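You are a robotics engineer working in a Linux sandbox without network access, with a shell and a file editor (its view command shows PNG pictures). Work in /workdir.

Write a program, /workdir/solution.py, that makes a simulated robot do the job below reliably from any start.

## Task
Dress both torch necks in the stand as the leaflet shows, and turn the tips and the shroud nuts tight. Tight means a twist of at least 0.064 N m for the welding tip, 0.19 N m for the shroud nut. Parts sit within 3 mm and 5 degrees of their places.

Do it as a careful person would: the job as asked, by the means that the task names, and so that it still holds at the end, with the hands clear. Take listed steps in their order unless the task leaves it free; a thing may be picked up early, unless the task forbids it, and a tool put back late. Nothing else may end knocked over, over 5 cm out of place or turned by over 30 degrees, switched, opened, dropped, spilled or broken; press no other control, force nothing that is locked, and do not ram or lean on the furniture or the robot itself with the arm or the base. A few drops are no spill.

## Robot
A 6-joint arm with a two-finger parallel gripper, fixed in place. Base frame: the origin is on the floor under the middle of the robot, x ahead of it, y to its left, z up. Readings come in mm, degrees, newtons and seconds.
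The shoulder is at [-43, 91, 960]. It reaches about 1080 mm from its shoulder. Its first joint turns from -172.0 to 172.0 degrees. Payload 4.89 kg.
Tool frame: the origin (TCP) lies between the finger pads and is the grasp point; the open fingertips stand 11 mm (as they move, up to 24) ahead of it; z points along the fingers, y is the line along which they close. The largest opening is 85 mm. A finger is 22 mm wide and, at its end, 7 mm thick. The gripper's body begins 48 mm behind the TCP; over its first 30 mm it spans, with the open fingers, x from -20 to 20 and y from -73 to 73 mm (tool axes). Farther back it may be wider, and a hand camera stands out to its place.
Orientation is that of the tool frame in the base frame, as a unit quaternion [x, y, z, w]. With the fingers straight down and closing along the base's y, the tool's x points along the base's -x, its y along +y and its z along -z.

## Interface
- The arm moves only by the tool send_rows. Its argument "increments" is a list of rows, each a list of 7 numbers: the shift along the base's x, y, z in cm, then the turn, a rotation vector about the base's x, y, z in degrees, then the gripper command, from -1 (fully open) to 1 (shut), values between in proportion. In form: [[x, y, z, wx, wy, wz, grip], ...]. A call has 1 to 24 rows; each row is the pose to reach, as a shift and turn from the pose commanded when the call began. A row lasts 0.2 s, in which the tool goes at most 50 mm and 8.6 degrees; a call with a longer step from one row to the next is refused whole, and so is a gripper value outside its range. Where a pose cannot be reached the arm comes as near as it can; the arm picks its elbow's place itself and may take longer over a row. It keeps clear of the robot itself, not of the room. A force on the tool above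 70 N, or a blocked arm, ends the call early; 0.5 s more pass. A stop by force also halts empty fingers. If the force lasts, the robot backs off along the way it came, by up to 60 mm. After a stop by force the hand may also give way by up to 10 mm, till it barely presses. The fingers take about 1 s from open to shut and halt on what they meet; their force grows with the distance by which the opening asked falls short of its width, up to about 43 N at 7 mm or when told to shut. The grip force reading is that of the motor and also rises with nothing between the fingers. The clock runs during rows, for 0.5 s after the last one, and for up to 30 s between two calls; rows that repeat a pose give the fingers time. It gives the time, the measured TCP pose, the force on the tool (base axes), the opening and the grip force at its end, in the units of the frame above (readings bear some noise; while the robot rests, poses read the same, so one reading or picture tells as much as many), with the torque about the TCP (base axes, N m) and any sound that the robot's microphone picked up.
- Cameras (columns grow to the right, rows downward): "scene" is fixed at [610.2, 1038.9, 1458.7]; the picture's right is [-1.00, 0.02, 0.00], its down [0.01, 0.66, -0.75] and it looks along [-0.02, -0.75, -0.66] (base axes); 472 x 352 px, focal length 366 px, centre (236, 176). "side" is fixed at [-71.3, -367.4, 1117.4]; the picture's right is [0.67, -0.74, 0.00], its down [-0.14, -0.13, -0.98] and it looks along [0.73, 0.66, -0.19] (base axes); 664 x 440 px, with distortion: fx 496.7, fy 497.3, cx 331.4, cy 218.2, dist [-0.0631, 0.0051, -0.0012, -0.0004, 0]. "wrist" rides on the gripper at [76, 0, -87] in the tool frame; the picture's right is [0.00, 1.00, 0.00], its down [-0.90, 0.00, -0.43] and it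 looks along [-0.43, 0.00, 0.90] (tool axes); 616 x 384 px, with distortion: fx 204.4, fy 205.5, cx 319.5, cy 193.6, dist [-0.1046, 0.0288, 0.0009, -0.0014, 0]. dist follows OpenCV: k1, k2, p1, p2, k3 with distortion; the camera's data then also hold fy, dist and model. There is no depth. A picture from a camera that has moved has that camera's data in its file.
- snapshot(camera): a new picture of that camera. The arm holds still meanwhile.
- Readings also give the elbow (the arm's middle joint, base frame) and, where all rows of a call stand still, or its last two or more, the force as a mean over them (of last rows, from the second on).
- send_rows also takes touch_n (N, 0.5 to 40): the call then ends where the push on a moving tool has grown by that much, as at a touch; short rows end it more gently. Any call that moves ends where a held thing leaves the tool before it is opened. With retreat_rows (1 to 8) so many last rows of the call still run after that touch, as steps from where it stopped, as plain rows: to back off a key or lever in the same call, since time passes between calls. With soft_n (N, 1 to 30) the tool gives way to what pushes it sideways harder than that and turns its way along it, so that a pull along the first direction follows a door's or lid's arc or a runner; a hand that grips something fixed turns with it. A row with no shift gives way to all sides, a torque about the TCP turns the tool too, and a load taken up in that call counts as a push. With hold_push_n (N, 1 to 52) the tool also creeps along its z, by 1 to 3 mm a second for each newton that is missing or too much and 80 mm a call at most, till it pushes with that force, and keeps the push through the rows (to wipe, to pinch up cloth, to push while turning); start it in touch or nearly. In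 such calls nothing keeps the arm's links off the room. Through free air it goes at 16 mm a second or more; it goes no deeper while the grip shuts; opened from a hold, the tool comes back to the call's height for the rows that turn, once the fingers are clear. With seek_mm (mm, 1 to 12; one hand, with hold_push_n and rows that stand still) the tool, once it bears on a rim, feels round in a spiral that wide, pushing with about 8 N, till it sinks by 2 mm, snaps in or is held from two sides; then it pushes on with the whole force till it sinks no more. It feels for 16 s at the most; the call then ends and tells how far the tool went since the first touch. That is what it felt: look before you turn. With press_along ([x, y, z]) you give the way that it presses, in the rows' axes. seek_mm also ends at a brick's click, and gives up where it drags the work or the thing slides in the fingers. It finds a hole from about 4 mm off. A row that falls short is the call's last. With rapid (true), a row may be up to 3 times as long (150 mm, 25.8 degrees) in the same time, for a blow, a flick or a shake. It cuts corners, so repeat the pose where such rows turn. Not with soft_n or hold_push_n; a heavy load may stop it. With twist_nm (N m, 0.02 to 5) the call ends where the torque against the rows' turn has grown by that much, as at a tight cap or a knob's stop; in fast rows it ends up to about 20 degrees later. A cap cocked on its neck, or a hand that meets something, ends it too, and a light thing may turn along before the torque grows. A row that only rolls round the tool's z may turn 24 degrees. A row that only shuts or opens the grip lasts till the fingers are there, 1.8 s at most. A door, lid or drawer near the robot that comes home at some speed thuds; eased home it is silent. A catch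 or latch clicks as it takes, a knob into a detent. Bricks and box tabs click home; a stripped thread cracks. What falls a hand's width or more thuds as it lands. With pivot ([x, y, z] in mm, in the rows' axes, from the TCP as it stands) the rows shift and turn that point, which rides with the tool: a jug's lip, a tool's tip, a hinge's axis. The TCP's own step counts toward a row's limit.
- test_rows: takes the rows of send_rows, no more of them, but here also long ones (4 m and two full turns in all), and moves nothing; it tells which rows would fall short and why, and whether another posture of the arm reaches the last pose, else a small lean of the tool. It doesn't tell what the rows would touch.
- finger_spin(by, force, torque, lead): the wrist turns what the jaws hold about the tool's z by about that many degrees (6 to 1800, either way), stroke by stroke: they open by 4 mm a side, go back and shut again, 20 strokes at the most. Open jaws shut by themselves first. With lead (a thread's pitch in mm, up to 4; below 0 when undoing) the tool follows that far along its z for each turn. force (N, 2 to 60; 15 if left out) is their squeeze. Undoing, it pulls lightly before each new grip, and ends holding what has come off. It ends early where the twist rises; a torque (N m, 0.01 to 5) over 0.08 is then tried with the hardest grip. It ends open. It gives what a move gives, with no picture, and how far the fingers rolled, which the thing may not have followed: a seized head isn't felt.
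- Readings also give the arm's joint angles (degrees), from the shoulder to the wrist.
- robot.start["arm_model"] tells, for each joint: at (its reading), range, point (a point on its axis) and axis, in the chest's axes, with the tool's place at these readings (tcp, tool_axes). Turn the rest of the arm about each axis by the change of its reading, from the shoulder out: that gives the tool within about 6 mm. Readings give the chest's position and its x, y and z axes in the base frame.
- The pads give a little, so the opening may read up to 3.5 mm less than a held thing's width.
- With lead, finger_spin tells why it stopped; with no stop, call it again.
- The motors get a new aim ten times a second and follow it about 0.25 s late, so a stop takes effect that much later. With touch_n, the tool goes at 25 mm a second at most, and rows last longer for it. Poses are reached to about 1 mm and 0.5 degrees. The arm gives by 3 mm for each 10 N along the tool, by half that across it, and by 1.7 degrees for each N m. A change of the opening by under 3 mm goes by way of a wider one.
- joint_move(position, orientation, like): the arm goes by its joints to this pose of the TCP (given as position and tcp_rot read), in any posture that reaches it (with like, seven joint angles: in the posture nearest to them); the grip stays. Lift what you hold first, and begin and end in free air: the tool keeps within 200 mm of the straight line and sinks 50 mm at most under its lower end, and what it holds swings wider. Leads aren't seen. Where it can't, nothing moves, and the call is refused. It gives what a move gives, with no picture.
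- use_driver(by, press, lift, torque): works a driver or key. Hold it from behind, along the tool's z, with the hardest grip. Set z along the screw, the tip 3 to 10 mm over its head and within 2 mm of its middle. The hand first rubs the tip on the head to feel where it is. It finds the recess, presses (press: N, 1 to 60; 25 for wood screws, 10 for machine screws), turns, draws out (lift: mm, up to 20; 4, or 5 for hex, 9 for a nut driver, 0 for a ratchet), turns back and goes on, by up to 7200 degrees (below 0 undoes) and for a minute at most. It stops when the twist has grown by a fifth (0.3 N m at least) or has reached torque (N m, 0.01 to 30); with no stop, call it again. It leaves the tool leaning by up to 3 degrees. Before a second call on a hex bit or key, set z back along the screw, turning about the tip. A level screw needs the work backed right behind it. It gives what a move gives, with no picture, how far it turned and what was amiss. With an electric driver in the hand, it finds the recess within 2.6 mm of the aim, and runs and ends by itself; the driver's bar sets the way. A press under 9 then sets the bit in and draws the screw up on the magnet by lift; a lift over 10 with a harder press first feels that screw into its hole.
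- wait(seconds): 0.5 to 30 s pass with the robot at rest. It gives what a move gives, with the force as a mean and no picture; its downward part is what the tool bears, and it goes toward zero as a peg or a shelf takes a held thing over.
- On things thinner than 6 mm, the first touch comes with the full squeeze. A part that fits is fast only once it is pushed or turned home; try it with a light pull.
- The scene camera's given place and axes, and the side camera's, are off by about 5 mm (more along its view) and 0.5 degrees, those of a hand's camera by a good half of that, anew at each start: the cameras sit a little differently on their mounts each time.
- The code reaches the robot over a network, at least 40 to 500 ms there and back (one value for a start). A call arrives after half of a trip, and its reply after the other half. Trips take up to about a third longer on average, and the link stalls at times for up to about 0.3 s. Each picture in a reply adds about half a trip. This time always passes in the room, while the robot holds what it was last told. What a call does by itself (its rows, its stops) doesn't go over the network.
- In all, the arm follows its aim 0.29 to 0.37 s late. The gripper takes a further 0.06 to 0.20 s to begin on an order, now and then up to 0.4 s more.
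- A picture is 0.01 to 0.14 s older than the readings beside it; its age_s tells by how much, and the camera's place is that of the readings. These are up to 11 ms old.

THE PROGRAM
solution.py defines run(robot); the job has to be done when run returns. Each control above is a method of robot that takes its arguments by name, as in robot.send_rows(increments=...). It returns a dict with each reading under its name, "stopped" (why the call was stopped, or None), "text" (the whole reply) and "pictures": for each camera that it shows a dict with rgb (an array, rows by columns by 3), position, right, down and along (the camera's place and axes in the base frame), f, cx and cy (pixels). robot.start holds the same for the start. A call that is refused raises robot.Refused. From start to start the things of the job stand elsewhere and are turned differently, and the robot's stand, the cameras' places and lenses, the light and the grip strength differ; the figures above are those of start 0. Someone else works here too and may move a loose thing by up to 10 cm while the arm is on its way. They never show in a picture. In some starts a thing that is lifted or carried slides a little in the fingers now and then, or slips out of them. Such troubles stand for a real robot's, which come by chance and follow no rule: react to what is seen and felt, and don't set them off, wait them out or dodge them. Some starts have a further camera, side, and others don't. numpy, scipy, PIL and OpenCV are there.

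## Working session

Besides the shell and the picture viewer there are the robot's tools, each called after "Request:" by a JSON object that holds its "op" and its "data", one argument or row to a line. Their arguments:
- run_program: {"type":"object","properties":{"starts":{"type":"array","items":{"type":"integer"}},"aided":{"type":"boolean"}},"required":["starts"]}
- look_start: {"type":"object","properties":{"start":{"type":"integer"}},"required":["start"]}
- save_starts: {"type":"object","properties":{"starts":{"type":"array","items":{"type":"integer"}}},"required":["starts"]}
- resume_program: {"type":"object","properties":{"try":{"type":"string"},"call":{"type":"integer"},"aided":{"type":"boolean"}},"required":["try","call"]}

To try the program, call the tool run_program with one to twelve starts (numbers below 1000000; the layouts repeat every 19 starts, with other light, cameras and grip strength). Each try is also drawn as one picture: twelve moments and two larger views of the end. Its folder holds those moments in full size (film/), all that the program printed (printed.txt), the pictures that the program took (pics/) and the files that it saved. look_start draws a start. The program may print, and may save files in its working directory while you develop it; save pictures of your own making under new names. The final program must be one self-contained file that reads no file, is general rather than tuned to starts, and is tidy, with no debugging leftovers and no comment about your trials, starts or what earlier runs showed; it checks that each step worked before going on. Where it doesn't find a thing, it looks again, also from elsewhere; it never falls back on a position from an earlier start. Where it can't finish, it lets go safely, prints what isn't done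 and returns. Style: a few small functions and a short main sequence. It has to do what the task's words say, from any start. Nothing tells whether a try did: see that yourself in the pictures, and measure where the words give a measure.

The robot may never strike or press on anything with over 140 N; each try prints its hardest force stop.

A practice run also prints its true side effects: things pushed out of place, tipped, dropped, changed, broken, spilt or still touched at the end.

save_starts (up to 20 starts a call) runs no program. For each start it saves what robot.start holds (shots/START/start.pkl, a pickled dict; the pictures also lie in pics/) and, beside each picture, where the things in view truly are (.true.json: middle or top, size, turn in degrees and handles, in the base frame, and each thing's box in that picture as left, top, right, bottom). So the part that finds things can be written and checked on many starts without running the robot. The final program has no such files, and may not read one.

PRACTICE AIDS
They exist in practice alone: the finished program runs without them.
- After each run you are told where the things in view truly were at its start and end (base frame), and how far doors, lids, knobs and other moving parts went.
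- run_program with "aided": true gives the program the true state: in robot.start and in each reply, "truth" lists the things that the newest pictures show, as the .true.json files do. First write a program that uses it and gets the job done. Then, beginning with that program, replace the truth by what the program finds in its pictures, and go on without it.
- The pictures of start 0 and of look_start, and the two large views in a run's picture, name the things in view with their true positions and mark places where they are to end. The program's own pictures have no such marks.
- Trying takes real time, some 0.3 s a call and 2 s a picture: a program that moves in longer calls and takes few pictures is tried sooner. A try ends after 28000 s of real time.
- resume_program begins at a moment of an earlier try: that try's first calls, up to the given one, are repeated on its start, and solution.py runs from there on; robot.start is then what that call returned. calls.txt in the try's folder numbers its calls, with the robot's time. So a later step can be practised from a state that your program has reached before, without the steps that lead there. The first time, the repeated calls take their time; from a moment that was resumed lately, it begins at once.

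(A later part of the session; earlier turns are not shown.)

```bash
cd /workdir; wc -l src/*.py; cat src/1_head.py src/5_plan.py
```

```text
  199 src/1_head.py
  249 src/2_vision.py
  192 src/3_scene.py
  172 src/4_arm.py
   84 src/5_plan.py
  136 src/6_look.py
  249 src/7_steps.py
 1281 total
"""Dress both torch necks in the stand, step by step as the leaflet shows.

The hand camera finds the stand, the tip holder, the leaflet and the parts. Each part is
measured again from close by, carried over, measured in the fingers and lowered onto its
neck. Tips and nuts are then turned tight. Lengths are in mm and angles in degrees.
"""
from collections import namedtuple

import cv2
import numpy as np
from scipy.ndimage import gaussian_filter, maximum_filter
from scipy.optimize import least_squares
from scipy.spatial import KDTree
from scipy.spatial.transform import Rotation as Rot

UP = np.array([0.0, 0.0, 1.0])
DOWN = Rot.from_quat([0, 1, 0, 0])      # the fingers straight down
UPPER_ARM, FOREARM, WRIST_OFFSET, WRIST_LENGTH, TOOL_LENGTH = 425, 392, 134, 100, 242
WRIST_RADIUS, FOREARM_RADIUS, HOUSING = 52, 60, 35       # a joint's housing juts out sideways

# A turned part: its outer profile as (radius, height) from the foot up, the radius of its bore
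# at foot and top, and its paint. It is gripped `width` wide at the height `hold`. Its foot
# enters the close fit at `mouth` and comes to rest at `seat`, both counted from the neck's top.
# A thread takes it further down by `depth`, at `pitch` a turn, and is tight from `twist` (N m) on.
Kind = namedtuple('Kind', 'name outer bore paint hold width mouth seat thread', defaults=[None] * 5)
Thread = namedtuple('Thread', 'depth pitch twist')
LINER = Kind('neck liner', [(2.5, 0), (2.5, 44), (4, 44.1), (4, 56)], (0, 0), 'brass', 50.5, 8, 0, -64)
LINER_HEAD = Kind('liner head', [(4, 0), (4, 12)], (0, 0), 'brass')
RING = Kind('insulator ring', [(11, 0), (11, 14)], (7.6, 7.6), 'red', 7, 22, 0, -36)
DIFFUSER = Kind('gas diffuser', [(11, 0), (11, 20)], (7.6, 7.6), 'white', 9, 22, 0, -22)
TIP = Kind('welding tip', [(3.8, 0), (3.8, 7), (6.4, 7.1), (6.4, 24), (5.6, 24.1), (3.5, 41)], (0, 0),
           'copper', 18, 12, 0, -2, Thread(5, 1.25, 0.064))
GUARD = Kind('spatter guard', [(11, 0), (11, 14)], (7.6, 7.6), 'black', 7, 22, 17, -2)
SHROUD = Kind('gas shroud', [(16, 0), (16, 3), (14.5, 3.1), (14.5, 52), (10.5, 73)], (12, 7.5),
              'copper', 44, 29, 12, -36)
NUT = Kind('shroud nut', [(20.5, 0), (20.5, 15)], (16.5, 15), 'steel', 6.5, 41, 16, -36, Thread(6.5, 2, 0.19))
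NECK = Kind('neck', [(12.5, -93), (12.5, -45), (16, -44.9), (16, -36), (6.8, -35.9), (6.8, 0)], (4.2, 4.2), 'brass')
STEPS = [LINER, RING, DIFFUSER, TIP, GUARD, SHROUD, NUT]

BENCH_HEIGHT = 740      # nominal; measured anew from the necks
NECK_HEIGHT, NECK_SPACING = 136, 120
PLATE, BLOCK, HOLDER = (230, 94, 12), (50, 50, 43), (180, 44, 48)    # length, width, height
HOLDER_PITCH = 45
LEAFLET = (420, 193, 265)                                            # width, lean, height
BENCH_DEPTH = 395       # from the stand to the wall behind it, at the least
OPENING = 12            # the fingers open this much wider than a part
HEADROOM = 95           # over the bench; no loose part stands higher
HOVER = 60              # the hand looks at a part from this far over its grip
SURE, LIKELY, FAINT = 0.38, 0.28, 0.13      # beliefs that a part is there
CELL = 3                # of the maps made from the pictures


# A way to move a part: the hand's pose where it lies, the part in the tool frame, and the hand's pose at its goal.
Grip = namedtuple('Grip', 'pick held put')


class Trouble(Exception):
    """A step went wrong."""


class Pose(namedtuple('Pose', 'position rotation')):
    """A pose of the tool frame."""

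    def at(self, points):
        return self.position + self.rotation.apply(points)

    def shifted(self, shift):
        return Pose(self.position + shift, self.rotation)

    def at_height(self, height):
        return Pose(np.r_[self.position[:2], height], self.rotation)

    def inverse(self):
        return Pose(-self.rotation.inv().apply(self.position), self.rotation.inv())


def unit(v):
    v = np.asarray(v, float)
    return v / np.maximum(np.linalg.norm(v, axis=-1, keepdims=True), 1e-9)


def heading(angle):
    return np.array([np.cos(np.radians(angle)), np.sin(np.radians(angle)), 0.0])


def turn(axis, angle):
    return Rot.from_rotvec(np.asarray(axis, float) * angle, degrees=True)


def square_to(axis):
    """A unit vector at right angles to the axis, level where the axis isn't upright."""
    return unit(np.cross(UP, axis) if abs(axis[2]) < 0.99 else np.cross(axis, [1.0, 0.0, 0.0]))


def grid(*ranges):
    return np.stack(np.meshgrid(*ranges, indexing='ij'), -1).reshape(-1, len(ranges))


class Part:
    """A part of some kind, with its foot at a point and its axis pointing to its top.

    `across` is the normal of its spanner flats, where known. It stands `sunk` deep in a hole.
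    """

    def __init__(self, kind, foot, axis=UP, across=None, sunk=-np.inf):
        self.kind, self.foot, self.axis, self.across, self.sunk = kind, np.array(foot, float), unit(axis), across, sunk
        self.length = kind.outer[-1][1]
        self.radius = max(r for r, _ in kind.outer)
        self.middle = self.at(self.length / 2)
        self.symmetric = kind.bore[0] == kind.bore[1] > 0

    @property
    def bottom(self):
        """The height of its lowest point."""
        return min(self.at(h)[2] - r * np.hypot(*self.axis[:2]) for r, h in self.kind.outer if h >= self.sunk)

    @property
    def coloured(self):
        """The piece of it that bears its paint."""
        return Part(LINER_HEAD, self.at(self.length - 12), self.axis) if self.kind is LINER else self

    def at(self, height):
        return self.foot + self.axis * height

    def moved(self, shift, rotation=Rot.identity()):
        foot = self.middle + rotation.apply(self.foot - self.middle) + shift
        return Part(self.kind, foot, rotation.apply(self.axis), self.across, self.sunk)

    def carried(self, pose):
        """The part, taken from the frame of a pose into the base frame."""
        return Part(self.kind, pose.at(self.foot), pose.rotation.apply(self.axis))

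    def surface(self, step=4.0):
        """Points all over the outside."""
        r, z = np.array(self.kind.outer, float).T
        heights = np.union1d(z, np.arange(z[0], z[-1], step))
        u = square_to(self.axis)
        a = np.linspace(0, 2 * np.pi, int(6.3 * self.radius / step) + 4, endpoint=False)[:, None]
        circle = np.cos(a) * u + np.sin(a) * np.cross(self.axis, u)
        return np.vstack([self.at(h) + np.interp(h, z, r) * circle for h in heights[heights >= self.sunk]])

    def outline(self, eye, step=1.2):
        """The rims and flanks that show from the eye, as points and their directions."""
        r, z = np.array(self.kind.outer, float).T
        e = eye - self.foot
        u = unit(e - (e @ self.axis) * self.axis + 1e-6)
        frame = np.array([u, np.cross(self.axis, u), self.axis])
        e = frame @ e
        bends = np.r_[1, np.abs(np.diff(np.arctan2(np.diff(r), np.diff(z)))), 1]
        rims = list(zip(r[bends > 0.5], z[bends > 0.5])) + [(b, h) for b, h in zip(self.kind.bore, z[[0, -1]]) if b]
        lines = []
        for radius, height in rims:
            a = np.linspace(0, 2 * np.pi, int(np.clip(6.3 * radius / step, 12, 60)), endpoint=False)
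            out = np.c_[np.cos(a), np.sin(a), 0 * a]
            lines.append([radius * out + UP * height, np.cross(UP, out)])
        for r0, z0, r1, z1 in zip(r, z, r[1:], z[1:]):
            c = (r0 + (r1 - r0) / (z1 - z0) * (e[2] - z0)) / max(e[0], 1e-3)
            if z1 - z0 > 4 and abs(c) < 0.97:
                t = np.linspace(0.1, 0.9, max(3, int((z1 - z0) * e[0] / np.linalg.norm(e) / step)))[:, None]
                for side in np.array([[c, s * np.sqrt(1 - c * c), 0] for s in (-1, 1)]):
                    start, end = side * r0 + UP * z0, side * r1 + UP * z1
                    lines.append([start + t * (end - start), unit(end - start) + 0 * t])
        points, directions = np.concatenate(lines, axis=1)
        rays = points[:, None] + unit(e - points)[:, None] * np.arange(1.0, 90)[:, None]
        off, height = np.hypot(rays[..., 0], rays[..., 1]), rays[..., 2]
        hidden = (off < np.interp(height, z, r, 0, 0) - 0.15) & (off > np.interp(height, z[[0, -1]], self.kind.bore))
        shown = ~hidden.any(1) & (points[:, 2] >= self.sunk)
        return self.foot + points[shown] @ frame, directions[shown] @ frame


def fingertip(width):
    """How far the fingertips stand ahead of the TCP at this opening."""
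    return np.sqrt(57.15 ** 2 - (width / 2 - 5.7) ** 2) - 33.1


def hand_boxes(width):
    """Boxes round the +y half of the hand, in the tool frame, as (lowest, highest) corners."""
    y, z = width / 2, fingertip(width)
    return np.array([
        [(-11, y, z - 7), (11, y + 8, z)],                    # fingertip
        [(-11, y, z - 38), (11, y + 15, z - 7)],              # pad
        [(-20, y, z - 54), (20, y + 30, z - 36)],             # knuckle
        [(-20, y, -50), (20, min(y + 45, 73), z - 52)],       # links
        [(-21, 0, -100), (21, 73, -48)],                      # palm
        *[[(-x, 0, -305), (x, y, -78)] for x, y in ((42, 24), (34.5, 34.5), (24, 42))],     # round body and wrist
        [(-58, 0, -122), (100, 20, -76)],                     # camera and bracket
    ], float)


def corners(pose, boxes):
    """The corners of boxes in the hand, for both of its halves."""
    half = np.vstack([grid(*box.T) for box in boxes])
    return pose.at(np.vstack([half, half * [1, -1, 1]]))


def lowest(pose, boxes):
    return corners(pose, boxes)[:, 2].min()


# ---------------------------------------------------------------- choosing a grip

def hand_rotations(part, axis):
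    """The hand's rotations, all round a part, in which the part's axis points this way in the tool frame."""
    across = square_to(part.axis) if part.across is None else part.across
    side, step = ([1, 0, 0], 5) if abs(axis[1]) > 0.5 else ([0, 1, 0], 15 if part.across is None else 60)
    first = Rot.align_vectors([part.axis, across], [axis, side])[0]
    rotations = [turn(part.axis, spin) * first for spin in range(0, 360, step)]
    return [rotation for rotation in rotations if rotation.apply(UP)[2] < -0.3 and abs(rotation.apply([0, 1, 0])[2]) < 0.3]


def grip_pose(part, rotation):
    """The hand's pose with the pads' ends on the part."""
    pad = [-7 * rotation.inv().apply(UP)[0], 0, fingertip(part.kind.width) - 4.5]
    return Pose(part.at(part.kind.hold) - rotation.apply(pad), rotation)


def off_floor(pose, width, floor):
    """The pose, raised so far that the fingertips stay off the floor as they close to this width."""
    tips = [hand_boxes(width)[0], hand_boxes(width + OPENING)[0]]
    return pose.shifted(UP * max(0, floor + 1.5 - lowest(pose, tips)))


def picks_across(part, goal, floor):
    """The ways to grip a part across its axis, as (cost, part, pose). The hand leans so as to serve the goal too."""
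    easiest = 45 * round(np.degrees(np.arccos(np.clip([part.axis[2], goal.axis[2]], -1, 1))).sum() / 90)
    shifts = grid({45: [0], 90: [0, -6, 6, -12, 12]}.get(easiest, [0, -5, 5, -8, 8]), [0, -4, 4])
    for end in [part] + ([part.moved(0, turn(UP, 180))] if part.symmetric and easiest else []):
        for lean in np.unique(np.outer([-1, 1], range(easiest - 20, easiest + 41, 10) if easiest else range(0, 56, 5))):
            for rotation in hand_rotations(end, turn([0, 1, 0], -lean).apply(-UP)):
                pose, closing = grip_pose(end, rotation), rotation.apply([0, 1, 0])
                for shift in shifts:
                    cost = abs(abs(lean) - easiest) + np.abs(shift) @ [5, 8]
                    yield cost, end, off_floor(pose.shifted(shift @ [square_to(closing), closing]), part.kind.width, floor)


def picks_endwise(part, floor):
    """The ways to grip a lying part by its two ends, for when it has rolled up against something."""
    part = Part(part.kind._replace(width=part.length, hold=part.length / 2), part.foot, part.axis)
    reach = fingertip(part.length) + min(part.kind.outer)[0] - 2.5
    for rotation in hand_rotations(part, [0, 1, 0]) + hand_rotations(part, [0, -1, 0]):
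        for aside in range(-8, 9, 2):
            pose = off_floor(grip_pose(part, rotation), part.length, floor).shifted(aside * square_to(part.axis))
            if pose.inverse().at(part.middle)[2] < reach:
                yield 70 + 40 * rotation.apply(UP)[2] + 2 * abs(aside), part, pose


def is_clear(arm, bench, pose, width, cloud, margin):
    """Whether the arm reaches a pose from above, and keeps a margin to all points there."""
    boxes = hand_boxes(width + OPENING)
    return (hand_overlap(cloud, pose, boxes, margin) <= 0 and lowest(pose, boxes) > bench.height
            and np.allclose(bench.before_wall(pose).position, pose.position)
            and all(arm_balls(pose.shifted(UP * rise), arm.base, max(4, 0.75 * margin)) is not None for rise in (0, HOVER + 10))
            and arm.overlap(pose, cloud, bench.height, boxes, margin) <= 0)


def free_poses(arm, bench, options, cloud):
    """Of (cost, part, pose) options, those that are clear, easy and roomy ones first."""
    roll, left = joints(arm.pose, arm.base)[5], dict(enumerate(options))
    costs = [cost + 0.03 * abs(joints(pose, arm.base)[5] - roll) for cost, _, pose in left.values()]
    ranked = [(cost + crowding, margin, i) for i, cost in enumerate(costs) for margin, crowding in ((12, 0), (6, 12), (3, 35), (1, 80))]
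    for _, margin, i in sorted(ranked):
        if i in left:
            _, part, pose = left[i]
            if not is_clear(arm, bench, pose, part.kind.width, cloud, 1):
                del left[i]
            elif is_clear(arm, bench, pose, part.kind.width, cloud, margin):
                yield left.pop(i)[1:]


def plan(arm, bench, part, goals, goal_cloud):
    """A grip with which the hand can both take a part and set it down at one of the goals, or None."""
    floor = max(part.bottom, bench.height)
    picks = [*picks_across(part, goals[0], floor), *(picks_endwise(part, floor) if goals[0].axis[2] < 0.7 else [])]
    for gripped, pick in free_poses(arm, bench, picks, bench.obstacles([part])):
        held = gripped.carried(pick.inverse())
        held = held.moved([0, -held.at(held.kind.hold)[1], 0])
        puts = [(0, held, Pose(goal.foot - rotation.apply(held.foot), rotation))
                for goal in goals for rotation in hand_rotations(goal, held.axis)]
        for _, put in free_poses(arm, bench, puts, goal_cloud):
            return Grip(pick, held, put)
    return None
```

```bash
cd /workdir; cat src/7_steps.py src/6_look.py
```

```text
# ---------------------------------------------------------------- handling a part

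def reach_down(arm, bench, pose, opening=None):
    """Comes down on a pose from above, gently. False where the hand meets something."""
    hover = pose.shifted(UP * HOVER)
    if (hover.rotation * arm.pose.rotation.inv()).magnitude() > 0.1 or np.linalg.norm(hover.position - arm.pose.position) > 15:
        arm.travel(hover, bench, opening)
    arm.settle(hover)
    if not arm.rise_to(pose.position[2] + 3, step=5, touch_n=6):
        return False
    arm.settle(pose)
    return True


def let_go(arm, kind):
    arm.open(kind.width + OPENING)
    arm.rise_to(arm.pose.position[2] + HOVER, step=8)


def set_down(arm, bench):
    """Lowers the held part where it is, till it touches something, and lets go."""
    kind, arm.held = arm.held.kind, None
    arm.rise_to(bench.height + fingertip(kind.width), step=5, touch_n=5)
    let_go(arm, kind)


def take(arm, bench, part, goals, goal_cloud):
    """Looks at a part from close by and grips it. None where no grip leads to a goal."""
    kind, grip = part.kind, plan(arm, bench, part, goals, goal_cloud)
    if not grip:
        return None
    arm.travel(grip.pick.shifted(UP * HOVER), bench, grip.held.kind.width + OPENING)
    views = [arm.look()]
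    bench.loose.remove(part)
    if part.axis[2] > 0.999:
        part = refit(views, best_pose(views, [part], 9, 1), [(2, 0, 0), (0, 2, 0)], [UP * 3])
    if (match(views, part)[0] < 0.3) if part.sunk > 0 else (belief(views, part, bench.grey) < 0.05):
        raise Trouble(f'the {kind.name} is no longer where it was')
    grip = plan(arm, bench, part, goals, goal_cloud)
    if not grip:
        raise Trouble(f'there is no room to grip the {kind.name}')
    bench.loose.append(part)
    kind = grip.held.kind
    gripped = reach_down(arm, bench, grip.pick, kind.width + OPENING) and abs(arm.shut() - kind.width) < 3
    bench.loose.remove(part)
    if not gripped:
        let_go(arm, kind)
        raise Trouble(f'the fingers missed the {kind.name}')
    arm.held = grip.held
    return grip


def lay_out(arm, bench, part):
    """Moves a part that is hemmed in or upside down into the open, upright or with its top toward the robot.

    False where it can't be gripped.
    """
    place = bench.open_place(part)
    goals = bench.resting(part.kind, place, fallen=part.axis[2] < 0.7)
    if part.axis[2] < 0.7:
        goals += [goal.moved(0, turn(UP, 180)) for goal in goals if part.symmetric]
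        goals = [goal for goal in goals if goal.axis[:2] @ unit(arm.base[:2] - place) > 0.5]
    grip = take(arm, bench, part, goals, bench.obstacles([part]))
    if not grip:
        return False
    reach_down(arm, bench, grip.put.shifted(UP))
    let_go(arm, grip.held.kind)
    laid = grip.held.carried(grip.put)
    sure, laid = inspect(arm, bench, Part(part.kind, laid.foot, laid.axis))
    if sure > FAINT:
        bench.add(laid)
    return True


def make_room(arm, bench, part):
    """Moves a part into the open, or else one that stands in the hand's way."""
    distance = lambda other: np.linalg.norm(other.middle - part.middle)
    crowd = sorted((other for other in bench.loose if distance(other) < 110 and other.sunk < 0), key=distance)
    if not any(lay_out(arm, bench, other) for other in crowd):
        bench.loose.remove(part)
        raise Trouble(f'there is no room to grip the {part.kind.name}')


def measure_held(arm):
    """Sees whether the part has slid down in the fingers."""
    view = arm.look()
    view.clear = view.frame
    part, slides = arm.held.carried(view.pose), np.arange(-2, 9.1, 0.5)
    scores = np.array([match([view], part.moved(-UP * slide), step=0.8, way=UP)[0] for slide in slides])
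    if scores.max() > 1.1 * scores[slides < 1.5].max():
        arm.held = part.moved(-UP * (slides[scores.argmax()] + 0.5)).carried(view.pose.inverse())


def enter(arm, mouth):
    """Feels the held part's foot into or over the mouth, and gives the hand's pose just above it.

    `mouth` is the hand's pose at which the foot should be right at the mouth.
    """
    ahead, stops = mouth.rotation.apply([0, 1, 0]), np.zeros((0, 3))
    for x, y in ((0, 0), (1, 0), (-1, 0), (0, 0.8), (0, -0.8), (2, 0), (-2, 0), (3, 0), (-3, 0)):
        over = mouth.shifted(1.3 * (x * np.cross(ahead, UP) + y * ahead) + UP * 3)
        arm.settle(over)
        arm.settle(over.shifted(UP * -6))
        arm.rest()
        if arm.force[2] < 5.5:
            return over
        stops = np.vstack([stops, arm.measured.position])
        arm.settle(over)
    if np.ptp(stops[:, 2]) < 1.3:
        raise Trouble(f"the {arm.held.kind.name} doesn't go onto the neck")
    deepest = stops[stops[:, 2] < stops[:, 2].min() + 0.5].mean(0)
    arm.settle(Pose(deepest, over.rotation).at_height(over.position[2]))
    return arm.pose


def insert(arm, bench, neck, grip):
    """Carries the held part over the neck and lowers it as far as the hand has room."""
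    kind, stack = grip.held.kind, bench.stack_surface(neck)
    seat = neck.at(kind.seat)
    over = grip.put.shifted(UP * (stack[:, 2].max() + 12 - seat[2]))
    arm.travel(over, bench)
    arm.settle(over)
    measure_held(arm)
    put = Pose(seat - over.rotation.apply(arm.held.foot), over.rotation)
    depth = put.position[2] + max(hand_overlap(stack, put, hand_boxes(kind.width), 1.5) + 1.2, -0.5)
    line = enter(arm, put.shifted(UP * (kind.mouth - kind.seat)))
    for _ in range(3):
        if arm.pose.position[2] < depth + 1.5 or arm.rise_to(depth, step=3, touch_n=8) or arm.pose.position[2] < depth + 4:
            return
        arm.settle(line.at_height(arm.pose.position[2]))
    raise Trouble(f"the {kind.name} doesn't go down on the neck")


def tighten(arm, twist):
    """Turns the gripped part on in small steps. True once the wrist reads safely more than the twist."""
    moments = [0]
    for _ in range(32):
        arm.follow([Pose(arm.pose.position, turn(UP, -2.5) * arm.pose.rotation)])
        moments.append(arm.reading['moment'][2])
        if np.mean(moments[-2:]) > twist + 0.1:
            return True
    return np.convolve(moments, np.full(10, 0.1)).max() > twist + 0.02


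def screw(arm, bench, neck, kind):
    """Runs a threaded part down and turns it tight."""
    thread, stack = kind.thread, bench.stack_surface(neck)
    rotation = turn(UP, arm.bearing(neck.foot)) * DOWN
    poses = [grip_pose(Part(kind, neck.at(kind.seat - down)), rotation) for down in (0, thread.depth)]
    start, end = (pose.shifted(UP * max(hand_overlap(stack, pose, hand_boxes(kind.width), 1.5) + 1.2, 0)) for pose in poses)
    if not (arm.held and all(abs(arm.held.at(height)[0]) < 1 for height in (0, 40))):
        if arm.held:
            let_go(arm, kind)
        reach_down(arm, bench, start, kind.width + OPENING)
    lead = thread.pitch * (start.position[2] - end.position[2]) / thread.depth
    arm.held, options = None, {'lead': lead} if lead > 0.5 else {}
    for _ in range(6):
        arm.note(arm.robot.finger_spin(by=900, force=15, torque=max(0.075, 0.85 * thread.twist), **options))
        stopped, options = arm.reading['stopped'], {}
        arm.open(kind.width + OPENING)
        arm.settle(end)
        if abs(arm.shut() - kind.width) > 3:
            break
        if stopped and tighten(arm, thread.twist):
            return let_go(arm, kind)
    let_go(arm, kind)
    raise Trouble(f"the {kind.name} doesn't come tight")


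# ---------------------------------------------------------------- the job

def liner_shows(arm, bench, neck):
    """Looks down the neck's bore, a little from the side, for the dark hole in a liner's head."""
    aside = (turn(UP, arm.bearing(neck.foot) + 135) * DOWN).apply(arm.camera * [1, 1, 0] - [17, 0, 0])
    view = arm.look_at(neck.foot - aside, -25, 135, bench)
    places = neck.at(LINER.seat + LINER.outer[-1][1]) + grid(*[np.arange(-0.75, 0.8, 0.25)] * 2, [0])
    light = lambda points: sample(view.image, view.project(points)).sum(-1)
    around = np.min([light(places + 1.3 * heading(angle)) for angle in range(0, 360, 30)], axis=0)
    return (light(places) / around).min() < 0.65


def is_on_neck(arm, bench, neck, kind, from_here=False):
    """Looks whether a part of this kind is on the neck."""
    if kind is LINER:
        return liner_shows(arm, bench, neck)
    view = arm.look() if from_here else arm.look_at(neck.foot, 70, 100, bench)
    heights = kind.seat + np.arange(-1 - (kind.thread.depth if kind.thread else 0), 1.1)
    return max(belief([view], Part(kind, neck.at(height)), bench.grey) for height in heights) > (0.07 if kind is NUT else 0.2)


def fetch(arm, bench, kind, neck):
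    """Takes a part of a kind, after moving it into the open if need be, and sets it on the neck."""
    goal = Part(kind, neck.at(kind.seat))
    for _ in range(4):
        parts = sorted((part for part in bench.loose if part.kind is kind), key=lambda part: np.linalg.norm(part.middle - goal.middle))
        for part in parts:
            grip = take(arm, bench, part, [goal], bench.obstacles(bench.stack(neck)))
            if grip:
                try:
                    return insert(arm, bench, neck, grip)
                except Trouble:
                    if arm.held:
                        reach_down(arm, bench, grip.pick.shifted(UP))
                        let_go(arm, kind)
                    raise
        if parts:
            make_room(arm, bench, parts[0])
    raise Trouble(f'no {kind.name} is at hand')


def fit_part(arm, bench, kind, neck):
    """Fits one part and checks it. After a mishap it looks about and tries again."""
    mishap = None
    for _ in range(8):
        try:
            if mishap is None:
                fetch(arm, bench, kind, neck)
            elif not is_on_neck(arm, bench, neck, kind):
                look_again(arm, bench, mishap)
                fetch(arm, bench, kind, neck)
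            if kind.thread:
                screw(arm, bench, neck, kind)
            elif arm.held:
                let_go(arm, kind)
                if not is_on_neck(arm, bench, neck, kind, from_here=True):
                    raise Trouble(f"the {kind.name} doesn't show on the neck")
            return bench.placed.append(Part(kind, neck.at(kind.seat - (kind.thread.depth if kind.thread else 0))))
        except (Trouble, arm.robot.Refused) as trouble:
            print(f'Trying again: {trouble}.')
            mishap = arm.pose.position
            if arm.held:
                set_down(arm, bench)
    raise Trouble(f'the {kind.name} could not be fitted')


def run(robot):
    arm, bench = Arm(robot), Bench()
    try:
        survey(arm, bench)
        for kind in STEPS:
            for neck in bench.necks:
                fit_part(arm, bench, kind, neck)
        print('Both necks are dressed, and their tips and nuts are tight.')
    except (Trouble, robot.Refused) as trouble:
        undone = [kind.name for kind in STEPS for _ in range(2)][len(bench.placed):]
        print(f'Giving up: {trouble}. Not fitted: {", ".join(undone)}.')
    arm.rise_to(arm.pose.position[2] + HOVER)


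# ---------------------------------------------------------------- looking about

def sweep(arm, bench, radius, distance):
    """Views along an arc over the bench."""
    bearings = list(range(-60, 61, 20))
    bearings = bearings[::-1] if arm.pose.position[1] > 0 else bearings
    centre = np.r_[arm.base[:2], bench.height]
    return [arm.look_at(centre + radius * heading(bearing), distance, 90, bench) for bearing in bearings]


def views_round(arm, bench, point, distance):
    """Views of a point from three sides."""
    rolls = (-130, -10, 110) if joints(arm.pose, arm.base)[5] < 0 else (110, -10, -130)
    return [arm.look_at(point, distance, roll, bench) for roll in rolls]


def fit_necks(views, necks, height_doubt):
    """Fits the necks' places, their common height and the camera's mount to the views."""
    freedom = np.zeros((11, 18))
    freedom[range(4), [0, 1, 6, 7]] = 10
    freedom[4, [2, 8]] = height_doubt
    freedom[5:, 12:] = np.diag([4, 4, 4, 0.5, 0.5, 0.5])
    return fit(views, necks, freedom, slack=12)


def measure_necks(arm, bench, far_views):
    """Measures the necks from many sides and by touch, and with them how the camera sits on its mount."""
    views = [view for neck in bench.necks for view in views_round(arm, bench, neck.foot, 65)]
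    necks = fit_necks(views, bench.necks, 0.01)
    if abs(np.linalg.norm(necks[0].foot - necks[1].foot) - NECK_SPACING) > 4 or min(match(views, neck) for neck in necks) < 0.25:
        return False
    over = Pose(necks[1].at(fingertip(0) + 20), arm.pose.rotation)
    arm.shut()
    arm.settle(over)
    touched = not arm.rise_to(over.position[2] - 40, step=2, touch_n=3)
    top = arm.measured.position[2] - fingertip(0)
    arm.rise_to(over.position[2] + 20)
    if touched:
        views = [view.remount(views[0].mount) for view in views + best_views(far_views, necks[0].foot, 2)]
        bench.necks = fit_necks(views, [Part(NECK, [*neck.foot[:2], top]) for neck in necks], 0.01)
        bench.height, arm.mount = top - NECK_HEIGHT, views[0].mount
    return touched


def look_for_holder(arm, bench, far_views):
    """Measures the holder from close by, where it seems to stand at a new place."""
    holder = bench.new_holder(far_views)
    if holder:
        views = views_round(arm, bench, holder[0] + UP * HOLDER[2], 110)
        holder = bench.new_holder(views)
        if holder:
            bench.fit_holder(views, *holder)


def survey(arm, bench):
    """Finds the stand and then everything round it."""
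    views = []
    for radius in (740, 600, 820):
        views += sweep(arm, bench, radius, 340)
        bench.find_grey(views)
        if bench.find_necks(views):
            bench.find_leaflet(views)
            if measure_necks(arm, bench, views):
                break
    else:
        raise Trouble('the stand is nowhere to be seen')
    for view in views:
        view.remount(arm.mount)
    bench.find_top(views, arm.base)
    bench.find_leaflet(views)
    look_for_holder(arm, bench, views)
    for kind in bench.missing():
        for sure, part in bench.search(kind, views, fallen=False):
            if sure > SURE:
                bench.add(part)
    if bench.missing():
        look_again(arm, bench, bench.stand[0])


def inspect(arm, bench, guess):
    """Looks at a likely part from close by. Gives the belief that it is one, and the part as it rests."""
    views = bench.past_necks(views_round(arm, bench, guess.middle, 85))
    best = lambda ways, count: sorted(ways, key=lambda way: -match(views, way)[0])[:count]
    ways = [guess] + bench.resting(guess.kind, guess.coloured.middle[:2], fallen=True)
    ways = best([best_pose(views, [way], 12, 2) for way in ways], 4)
    lying = [way.moved(0, turn(UP, angle)) for way in ways[:2] for angle in (0, 180) if abs(way.axis[2]) < 0.5]
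    propped = [way.moved(UP * (way.length * abs(angle) / 115 - drop), turn(square_to(way.axis), angle))
               for way in lying for angle in (-14, -7, 0, 7, 14) for drop in {0, bench.floor(way.middle[:2]) - bench.height}]
    ways += best([best_pose(views, [way], 4, 1) for way in propped], 4)
    part = best([refit(views, way, np.diag([2, 2, 1.5]), np.diag([3, 3, 5])) for way in ways], 1)[0]
    return belief(views, part, bench.grey), part.moved(0, turn(heading(0), 180)) if part.symmetric and part.axis[2] < -0.7 else part


def forget_moved(arm, bench, views):
    """Forgets the parts that the views no longer show where they were."""
    for part in list(bench.loose):
        near = [view for view in best_views(views, part.middle, 3) if unit(view.eye - part.middle)[2] > 0.75]
        if near and match(near, part, grid([-2, 0, 2], [-2, 0, 2], [0])).max() < 0.18 and part.sunk < 0:
            bench.loose.remove(part)
    if LINER in bench.missing() or TIP in bench.missing():
        look_for_holder(arm, bench, views)


def wider_looks(arm, bench, place):
    """Sets of views: round a place, all over the bench, and then where a shroud or nut stood that may hide a part."""
    yield views_round(arm, bench, place, 220)
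    yield sweep(arm, bench, 820, 300)
    yield sweep(arm, bench, 560, 260)
    for part in [part for part in bench.loose if part.kind in (SHROUD, NUT) and np.linalg.norm(part.middle - place) < 100]:
        if part in bench.loose and lay_out(arm, bench, part):
            yield views_round(arm, bench, part.foot, 220)


def look_again(arm, bench, place):
    """Sees which parts have moved and looks for all that are missing, first round a place."""
    place, tried, faint = np.r_[place[:2], bench.height], [], []
    for views in wider_looks(arm, bench, place):
        forget_moved(arm, bench, bench.past_necks(views))
        leave_out(views, [part.surface() for part in bench.loose if part.kind is SHROUD])
        for kind in bench.missing():
            guesses = [pair for pair in bench.search(kind, views, fallen=True) if pair[0] > 0.1]
            guesses.sort(key=lambda pair: np.linalg.norm(pair[1].middle - place) / 1500 - pair[0])
            limit = len(tried) + 4
            for _, guess in guesses:
                fresh = all(other.kind is not kind or np.linalg.norm(guess.middle - other.middle) > 15 for other in tried)
                if fresh and len(tried) < limit and kind in bench.missing() and bench.is_free(guess.middle[:2], 4):
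                    tried.append(guess)
                    sure, part = inspect(arm, bench, guess)
                    if sure > LIKELY:
                        bench.add(part)
                    elif sure > FAINT:
                        faint.append(part)
        if not bench.missing():
            return
    for part in faint:
        bench.add(part)
```

```bash
cd /workdir; cat src/4_arm.py; cat src/3_scene.py
```

```text
# ---------------------------------------------------------------- moving

def joints(pose, base):
    """A pose in terms like the arm's joints: swing, the wrist's reach and height, pitch, yaw and roll."""
    x, y, z = pose.at([0, 0, -TOOL_LENGTH]) - base
    reach = np.sqrt(max(x * x + y * y - WRIST_OFFSET ** 2, 0))
    swing = np.degrees(np.arctan2(y, x) - np.arctan2(WRIST_OFFSET, reach))
    return np.r_[swing, reach, z, (turn(UP, -swing) * pose.rotation * DOWN).as_euler('YXZ', degrees=True)]


def pose_at(values, base):
    """The inverse of `joints`."""
    swing = turn(UP, values[0])
    rotation = swing * Rot.from_euler('YXZ', values[3:], degrees=True) * DOWN
    return Pose(base + swing.apply([values[1], WRIST_OFFSET, values[2]]) + rotation.apply(UP * TOOL_LENGTH), rotation)


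def arm_balls(pose, base, spare=0):
    """Balls (x, y, z, radius) that cover the arm from wrist to elbow; None unless it reaches the pose with so much to spare."""
    swing, reach, height, pitch, yaw, roll = joints(pose, base)
    wrist = np.array([reach, WRIST_OFFSET, height])
    back = -turn([0, 1, 0], pitch).apply([1, 0, 0])
    bend = wrist + WRIST_LENGTH * back
    end = bend * [1, 0, 1]
    span = np.linalg.norm(end)
    if not (200 < span < UPPER_ARM + FOREARM - spare and reach > 230 and abs(roll) < 160 and pose.rotation.apply(UP)[2] < -0.3):
        return None
    lift = np.degrees(np.arccos((UPPER_ARM ** 2 + span ** 2 - FOREARM ** 2) / (2 * UPPER_ARM * span)))
    elbow = turn([0, 1, 0], -lift).apply(unit(end) * UPPER_ARM)
    wrists = np.vstack([np.linspace(wrist, bend + HOUSING * back, 6), np.linspace(bend, end, 5)])
    forearm = np.vstack([np.linspace(end, elbow, 12) + [0, side, 0] for side in (-HOUSING, 0, HOUSING)])
    return np.c_[base + turn(UP, swing).apply(np.vstack([wrists, forearm])),
                 [WRIST_RADIUS] * len(wrists) + [FOREARM_RADIUS] * len(forearm)]


def hand_overlap(cloud, pose, boxes, margin):
    """How far boxes in the hand must rise to pass over all points, with a margin to the sides."""
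    axes = pose.rotation.as_matrix()
    up = np.where(np.abs(axes[2]) < 1e-6, 1e-6, axes[2])
    grown = np.vstack([boxes, boxes * [1, -1, 1]])
    grown = np.sort(grown, axis=1) + margin * np.sqrt(1 - np.minimum(up ** 2, 1)) * [[-1], [1]]
    near = cloud[np.linalg.norm(cloud[:, :2] - pose.at([0, 0, -130])[:2], axis=1) < 130 + margin + 160 * np.hypot(*up[:2])]
    crossings = ((near - pose.position) @ axes / up).T.copy()[:, None] - (grown / up).transpose(1, 2, 0).copy()[..., None]
    enters, leaves = np.minimum(*crossings).max(0), np.maximum(*crossings).min(0)
    return leaves[enters < leaves].max(initial=-np.inf)


def arm_overlap(cloud, balls, floor, margin):
    """How far the arm must rise to keep a margin to all points and to the bench top."""
    radii = balls[:, 3] + margin
    room = radii ** 2 - ((cloud[:, None, :2] - balls[:, :2]) ** 2).sum(-1)
    rises = (cloud[:, None, 2] + np.sqrt(np.abs(room)) - balls[:, 2])[room > 0]
    return rises.max(initial=(floor + radii - balls[:, 2]).max())


class Arm:
    """The robot, with its commanded pose and opening, and the part in its fingers (in the tool frame)."""

    def __init__(self, robot):
        self.robot, self.reading = robot, robot.start
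        self.base = np.add(robot.start['chest position'], robot.start['arm_model']['point'][0])
        self.pose, self.opening, self.held = self.measured, 85, None
        self.camera = self.pose.inverse().at(robot.start['pictures']['wrist']['position'])
        self.mount = np.zeros(6)

    @property
    def measured(self):
        return Pose(np.array(self.reading['position']), Rot.from_quat(self.reading['tcp_rot']))

    @property
    def force(self):
        return np.array(self.reading.get('mean force', self.reading['contact_force']))

    def note(self, reading, pose=None):
        """Keeps a reading and the pose now commanded, and notices a part that slips in the fingers."""
        change = reading['grip_width'] - self.reading['grip_width']
        self.reading = reading
        self.pose = self.measured if pose is None or reading['stopped'] else pose
        if self.held and (abs(change) > 2.2 or reading['grip_width'] < 3):
            slipping, self.held = self.held, self.held.moved(self.pose.rotation.inv().apply(UP * -30))
            if reading['grip_width'] < 3:
                self.open(slipping.kind.width + OPENING)
            raise Trouble(f'the {slipping.kind.name} slipped')
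        return not reading['stopped'] and 'leant on' not in reading['text']

    def follow(self, poses, **options):
        """Goes through the poses, one in each row. False where something stopped the hand."""
        size = 6 if self.held else 20
        for first in range(0, len(poses), size):
            batch = poses[first:first + size]
            rows = [[*(pose.position - self.pose.position) / 10,
                     *(pose.rotation * self.pose.rotation.inv()).as_rotvec(degrees=True),
                     1 - self.opening / 42.5] for pose in batch]
            if not self.note(self.robot.send_rows(increments=np.array(rows).tolist(), **options), batch[-1]):
                return False
        return True

    def rise_to(self, height, step=20, **options):
        """Goes straight up or down."""
        change = height - self.pose.position[2]
        steps = np.linspace(0, change, int(np.ceil(abs(change) / step)) + 1)[1:]
        return self.follow([self.pose.shifted(UP * z) for z in steps], **options)

    def settle(self, pose):
        """A short move by the joints, which ends more exactly than rows do."""
        self.note(self.robot.joint_move(position=pose.position.tolist(), orientation=pose.rotation.as_quat().tolist(),
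                                        like=self.reading['joint angles']), pose)

    def rest(self):
        self.note(self.robot.wait(seconds=0.5), self.pose)

    def open(self, width):
        self.held, self.opening = None, width
        self.follow([self.pose] * 2)

    def shut(self):
        self.open(0)
        return self.reading['grip_width']

    def look(self):
        self.rest()
        picture = self.robot.snapshot(camera='wrist')['pictures']['wrist']
        return View(picture, self.measured, self.reading['grip_width'], self.mount)

    def overlap(self, pose, cloud, floor, boxes, margin):
        """How far hand and arm must rise from a pose to be clear of all points."""
        balls = arm_balls(pose, self.base)
        hand = hand_overlap(cloud, pose, boxes, margin)
        return hand if balls is None else max(hand, arm_overlap(cloud, balls, floor, max(margin, 6)))

    def travel(self, goal, bench, opening=None):
        """Goes over everything on the bench to a pose. A held part is carried low, so that it can't fall far."""
        cloud, boxes = bench.obstacles(), hand_boxes(self.reading['grip_width'])
        if self.held:
            boxes = np.vstack([boxes, [[self.held.surface().min(0), self.held.surface().max(0)]]])
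        elif opening is not None:
            boxes = np.vstack([boxes, hand_boxes(opening)])
        start, end = joints(self.pose, self.base), joints(goal, self.base)
        count = int(np.linalg.norm((end - start) * [14, 1, 1, 5, 5, 3.5]) / 8) + 2
        poses = [bench.before_wall(pose_at(values, self.base)) for values in np.linspace(start, end, count)]
        floor = bench.height + (25 if self.held else HEADROOM)
        heights = np.array([pose.position[2] + max(self.overlap(pose, cloud, bench.height, boxes, 18) + 14,
                                                   floor - lowest(pose, boxes)) for pose in poses])
        heights[[0, -1]] = np.maximum(heights[[0, -1]], [self.pose.position[2], goal.position[2]])
        if not self.held:
            heights = np.minimum(np.maximum.accumulate(heights), np.maximum.accumulate(heights[::-1])[::-1])
        heights = (heights - 16 * np.abs(np.arange(count)[:, None] - np.arange(count))).max(1)
        way, step = np.cumsum(np.hypot(8, np.diff(heights))), 15 if self.held else 23
        route = [poses[i + 1].at_height(heights[i + 1]) for i in np.searchsorted(way, [*np.arange(step, way[-1], step), way[-1], way[-1]])]
        arrived = self.rise_to(heights[0], step=8 if self.held else 20)
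        if arrived and opening not in (None, self.opening):
            self.open(opening)
        if not (arrived and self.follow(route) and self.rise_to(goal.position[2], step)):
            raise Trouble('the hand was stopped on its way')

    def bearing(self, point):
        return np.degrees(np.arctan2(*(point - self.base)[1::-1]))

    def look_at(self, point, distance, roll, bench):
        """A view of a point from above, with the hand rolled, and tilted where the point is far off."""
        bearing, cloud, boxes = self.bearing(point), bench.obstacles(), hand_boxes(85)
        for pitch in [*range(0, 60, 5), -15, -30]:
            rotation = turn(heading(bearing - 90), pitch) * turn(UP, bearing + roll) * DOWN
            pose = bench.before_wall(Pose(point - rotation.apply(UP * distance), rotation))
            rise = self.overlap(pose, cloud, bench.height, boxes, 8) + 8
            pose = pose.shifted(UP * max(0, rise, bench.height + HEADROOM - lowest(pose, boxes)))
            if arm_balls(pose, self.base, 9) is not None:
                self.travel(pose, bench, 85)
                break
        return self.look()


# ---------------------------------------------------------------- the bench and what is on it

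def box_surface(base, along, size):
    """Points on the top and sides of a box that stands on the point `base`."""
    lattice = grid(*[np.linspace(-0.5, 0.5, int(side / 6) + 2) for side in size])
    lattice = lattice[(np.abs(lattice[:, :2]).max(1) > 0.499) | (lattice[:, 2] > 0.499)]
    return base + (lattice + UP / 2) * size @ np.array([along, np.cross(UP, along), UP])


class Bench:
    """What the robot knows of the bench: the fixtures, and the parts, loose or in place."""

    def __init__(self):
        self.height = BENCH_HEIGHT
        self.necks, self.loose, self.placed = [], [], []
        self.grey = self.cells = self.top = self.holder = self.leaflet = None

    def find_grey(self, views):
        colours = np.vstack([view.image[view.clear > 0][::7] for view in views])
        self.grey = np.median(colours[np.ptp(colours, axis=1) < 0.25 * colours.mean(1)], axis=0).astype(np.float32)

    def find_necks(self, views):
        """Two brass collars above blue blocks, the right distance apart."""
        cells = cells_round(np.array([500, 0]), 810)
        collars = spots(paint_map(views, cells, self.height + 100, 'brass', self.grey), 16)
        blocks = gaussian_filter(paint_map(views, cells, self.height + BLOCK[2], 'blue', self.grey), 15 / CELL)
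        places, scores = peaks(collars * blocks, cells, 6)
        pairs = [(min(scores[i], scores[j]), i, j) for i in range(len(places)) for j in range(i)
                 if abs(np.linalg.norm(places[i] - places[j]) - NECK_SPACING) < 12]
        if pairs and max(pairs)[0] > 0.02:
            left_first = sorted(places[list(max(pairs)[1:])], key=lambda p: -np.arctan2(p[1], p[0]))
            self.necks = [Part(NECK, [*p, self.height + NECK_HEIGHT]) for p in left_first]
        return self.necks

    @property
    def stand(self):
        """The middle of the stand's underside, and its direction from left to right."""
        left, right = (neck.foot for neck in self.necks)
        return (left + right) / 2 - UP * NECK_HEIGHT, unit(right - left)

    def find_top(self, views, base):
        """The cells of the bench top within reach: the plain grey round the stand, with all that stands on it."""
        self.cells = cells_round(self.stand[0], 810)
        plain = gaussian_filter(paint_map(views, self.cells, self.height, 'bench', self.grey), 2) > 0.7
        _, labels = cv2.connectedComponents(cv2.erode(plain.astype(np.uint8), np.ones((11, 11))))
        near = labels[(np.linalg.norm(self.cells - self.stand[0][:2], axis=-1) < 300) & (labels > 0)]
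        top = (labels == np.bincount(near).argmax()).astype(np.uint8)
        self.top = cv2.fillConvexPoly(top, cv2.convexHull(cv2.findNonZero(top)), 1) > 0
        self.top &= np.abs(np.linalg.norm(self.cells - base[:2], axis=-1) - 670) < 410

    def find_leaflet(self, views):
        """The lower edge of the white sheet that leans behind the stand."""
        middle, along = self.stand
        cells = cells_round(middle, 600)
        white = paint_map(views, cells, self.height + 5, 'paper', self.grey)
        white *= (cells - middle[:2]) @ np.cross(UP, along)[:2] > 0
        edge = lambda u, v: np.sign(v) * (np.abs(v) < 16) * (np.abs(u) < LEAFLET[0] / 2)
        angles = np.degrees(np.arctan2(along[1], along[0])) + np.arange(-30, 31, 2)
        _, place, angle = best_patch(white, cells, edge, angles)
        self.leaflet = np.r_[place, self.height], heading(angle)

    def new_holder(self, views):
        """The middle and direction of the long blue bar, where the views show it at a new place."""
        cells = cells_round(self.stand[0], 600)
        blue = paint_map(views, cells, self.height + HOLDER[2], 'blue', self.grey) ** 2
        for neck in self.necks:
            blue *= np.linalg.norm(cells - neck.foot[:2], axis=-1) > 45
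        inside = lambda u, v, margin: (np.abs(u) < HOLDER[0] / 2 + margin) & (np.abs(v) < HOLDER[1] / 2 + margin)
        score, place, angle = best_patch(blue, cells, lambda u, v: 2.0 * inside(u, v, 0) - inside(u, v, 12), range(0, 180, 2))
        if score > 0.15 and (self.holder is None or np.linalg.norm(place - self.holder[0][:2]) > 12):
            return np.r_[place, self.height], heading(angle)
        return None

    def fit_holder(self, views, middle, along):
        """Shifts and turns the holder till its liners and tips fit the views, and takes stock of them."""
        shifts, results = grid(*[np.arange(-12, 12.1, 1)] * 2, [0.0]), []
        for angle in grid([0, 180], range(-6, 7)).sum(1):
            self.holder = middle, turn(UP, angle).apply(along)
            scores = sum(match(views, part, shifts, 2.0) for part in self.in_holder(LINER) + self.in_holder(TIP))
            results.append((scores.max(), middle + shifts[scores.argmax()], self.holder[1]))
        self.holder = max(results, key=lambda result: result[0])[1:]
        self.loose = [part for part in self.loose if part.sunk < 0]
        for part in self.in_holder(LINER) + self.in_holder(TIP):
            if match(views, best_pose(views, [part], 1.5, 0.5)) > 0.25:
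                self.add(part)

    def in_holder(self, kind):
        """Where liners or tips stand in the holder, whose direction runs from the liners to the tips."""
        if self.holder is None or kind not in (LINER, TIP):
            return []
        middle, along = self.holder
        sunk, step = kind.outer[2][1], along * HOLDER_PITCH * (1 if kind is TIP else -1)
        return [Part(kind, middle + UP * (HOLDER[2] - sunk) + step * k, UP, along if kind is TIP else None, sunk) for k in (0.5, 1.5)]

    def fixtures(self):
        """The stand's plate and blocks and the holder, as boxes."""
        boxes = [(*self.holder, HOLDER)] if self.holder else []
        if self.necks:
            boxes += [(*self.stand, PLATE)] + [(neck.foot - UP * NECK_HEIGHT, self.stand[1], BLOCK) for neck in self.necks]
        return boxes

    def floor(self, places):
        """The height of what a part would rest on at these places."""
        heights = [np.all(np.abs((places - base[:2]) @ np.array([along, np.cross(UP, along)]).T[:2]) < np.divide(size[:2], 2), -1)
                   * size[2] for base, along, size in self.fixtures()]
        return self.height + np.max(heights, axis=0)

    def resting(self, kind, place, fallen):
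        """The ways in which a part can rest with its paint at a place."""
        for part in self.in_holder(kind):
            if np.linalg.norm(part.foot[:2] - place) < 10:
                return [part]
        upright = Part(kind, np.r_[place, self.floor(place)])
        ways = [upright]
        if fallen:
            r, z = np.array(kind.outer).T - [[0], [upright.length / 2]]
            sag = lambda angle: np.max(r * np.sin(np.radians(angle)) - z * np.cos(np.radians(angle)))
            angle = min(np.arange(86, 94, 0.25), key=sag)
            ways += [upright.moved(UP * (sag(angle) - upright.length / 2), turn(heading(a), angle))
                     for a in range(0, 180 if upright.symmetric else 360, 10)]
            if not upright.symmetric:
                ways.append(upright.moved(0, turn(heading(0), 180)))
        return [way.moved(np.r_[place - way.coloured.middle[:2], 0]) for way in ways]

    def off_wall(self, places):
        """How far places lie in front of the wall."""
        middle, along = self.stand
        return BENCH_DEPTH - (places[..., :2] - middle[:2]) @ np.cross(UP, along)[:2]

    def before_wall(self, pose):
        """The hand's pose, drawn back as far as need be to stay off the wall."""
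        if not self.necks:
            return pose
        return pose.shifted(np.cross(UP, self.stand[1]) * min(self.off_wall(corners(pose, hand_boxes(85))).min() - 10, 0))

    def is_free(self, places, radius):
        """Whether a part of this radius would find room at these places."""
        edge, along = self.leaflet
        free = ((places - edge[:2]) @ np.cross(UP, along)[:2] < 3) | (np.abs((places - edge[:2]) @ along[:2]) > LEAFLET[0] * 0.6)
        free &= self.off_wall(places) > 20
        for part in self.loose + self.necks:
            free &= np.linalg.norm(places - part.middle[:2], axis=-1) > min(part.radius, part.length) + radius
        return free

    def open_place(self, part):
        """A place near a part, in front of the stand, with as much room round it as can be had."""
        middle, along = self.stand
        places = middle[:2] + grid(np.arange(-250, 251, 20), np.arange(-260, -100, 20)) @ np.array([along, np.cross(UP, along)])[:, :2]
        room = KDTree(self.obstacles([part])[:, :2]).query(places)[0]
        return places[np.argmax(np.minimum(room, 110) - np.linalg.norm(places - part.middle[:2], axis=1) / 10)]

    def search(self, kind, views, fallen):
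        """Where the views may show further parts of a kind: (belief, part) pairs, surest first."""
        model, found = Part(kind, UP), []
        for height in [0.75 * model.length] + [model.radius] * fallen:
            likeness = paint_map(views, self.cells, self.floor(self.cells) + height, kind.paint, self.grey)
            for place in peaks(spots(likeness, model.radius) * self.top * self.is_free(self.cells, 5), self.cells, 16)[0]:
                found.append((best_views(views, np.r_[place, self.floor(place) + height], 3), self.resting(kind, place, fallen)))
        found = [(near, best_pose(near, [best_pose(near, ways, 12, 2)], 1.5, 0.5)) for near, ways in found if near]
        return sorted(((belief(near, part, self.grey), part) for near, part in found), key=lambda pair: -pair[0])

    def missing(self):
        """The kinds of which a part is unaccounted for, large ones first."""
        known = [part.kind for part in self.loose + self.placed]
        return [kind for kind in (NUT, SHROUD, RING, DIFFUSER, GUARD, TIP, LINER) if known.count(kind) < 2]

    def add(self, part):
        if part.kind in self.missing() and self.is_free(part.middle[:2], 4):
            self.loose.append(part)

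    def stack(self, neck):
        """The neck and the parts that are on it."""
        return [part for part in self.necks + self.placed if np.linalg.norm((part.foot - neck.foot)[:2]) < 10]

    def stack_surface(self, neck):
        return np.vstack([part.surface(2) for part in self.stack(neck)])

    def past_necks(self, views):
        """The views, with the necks and all that is on them left out."""
        return leave_out(views, [self.stack_surface(neck) for neck in self.necks])

    def obstacles(self, without=()):
        """Points on the surface of everything that stands on the bench."""
        clouds = [np.zeros((0, 3))] + [box_surface(*box) for box in self.fixtures()]
        clouds += [part.surface() for part in self.necks + self.placed + self.loose if part not in without]
        if self.leaflet:
            edge, along = self.leaflet
            lattice = grid(np.linspace(-0.55, 0.55, 32), np.linspace(0, 1, 24))
            clouds.append(edge + lattice @ [along * LEAFLET[0], np.cross(UP, along) * LEAFLET[1] + UP * LEAFLET[2]])
        return np.vstack(clouds)
```

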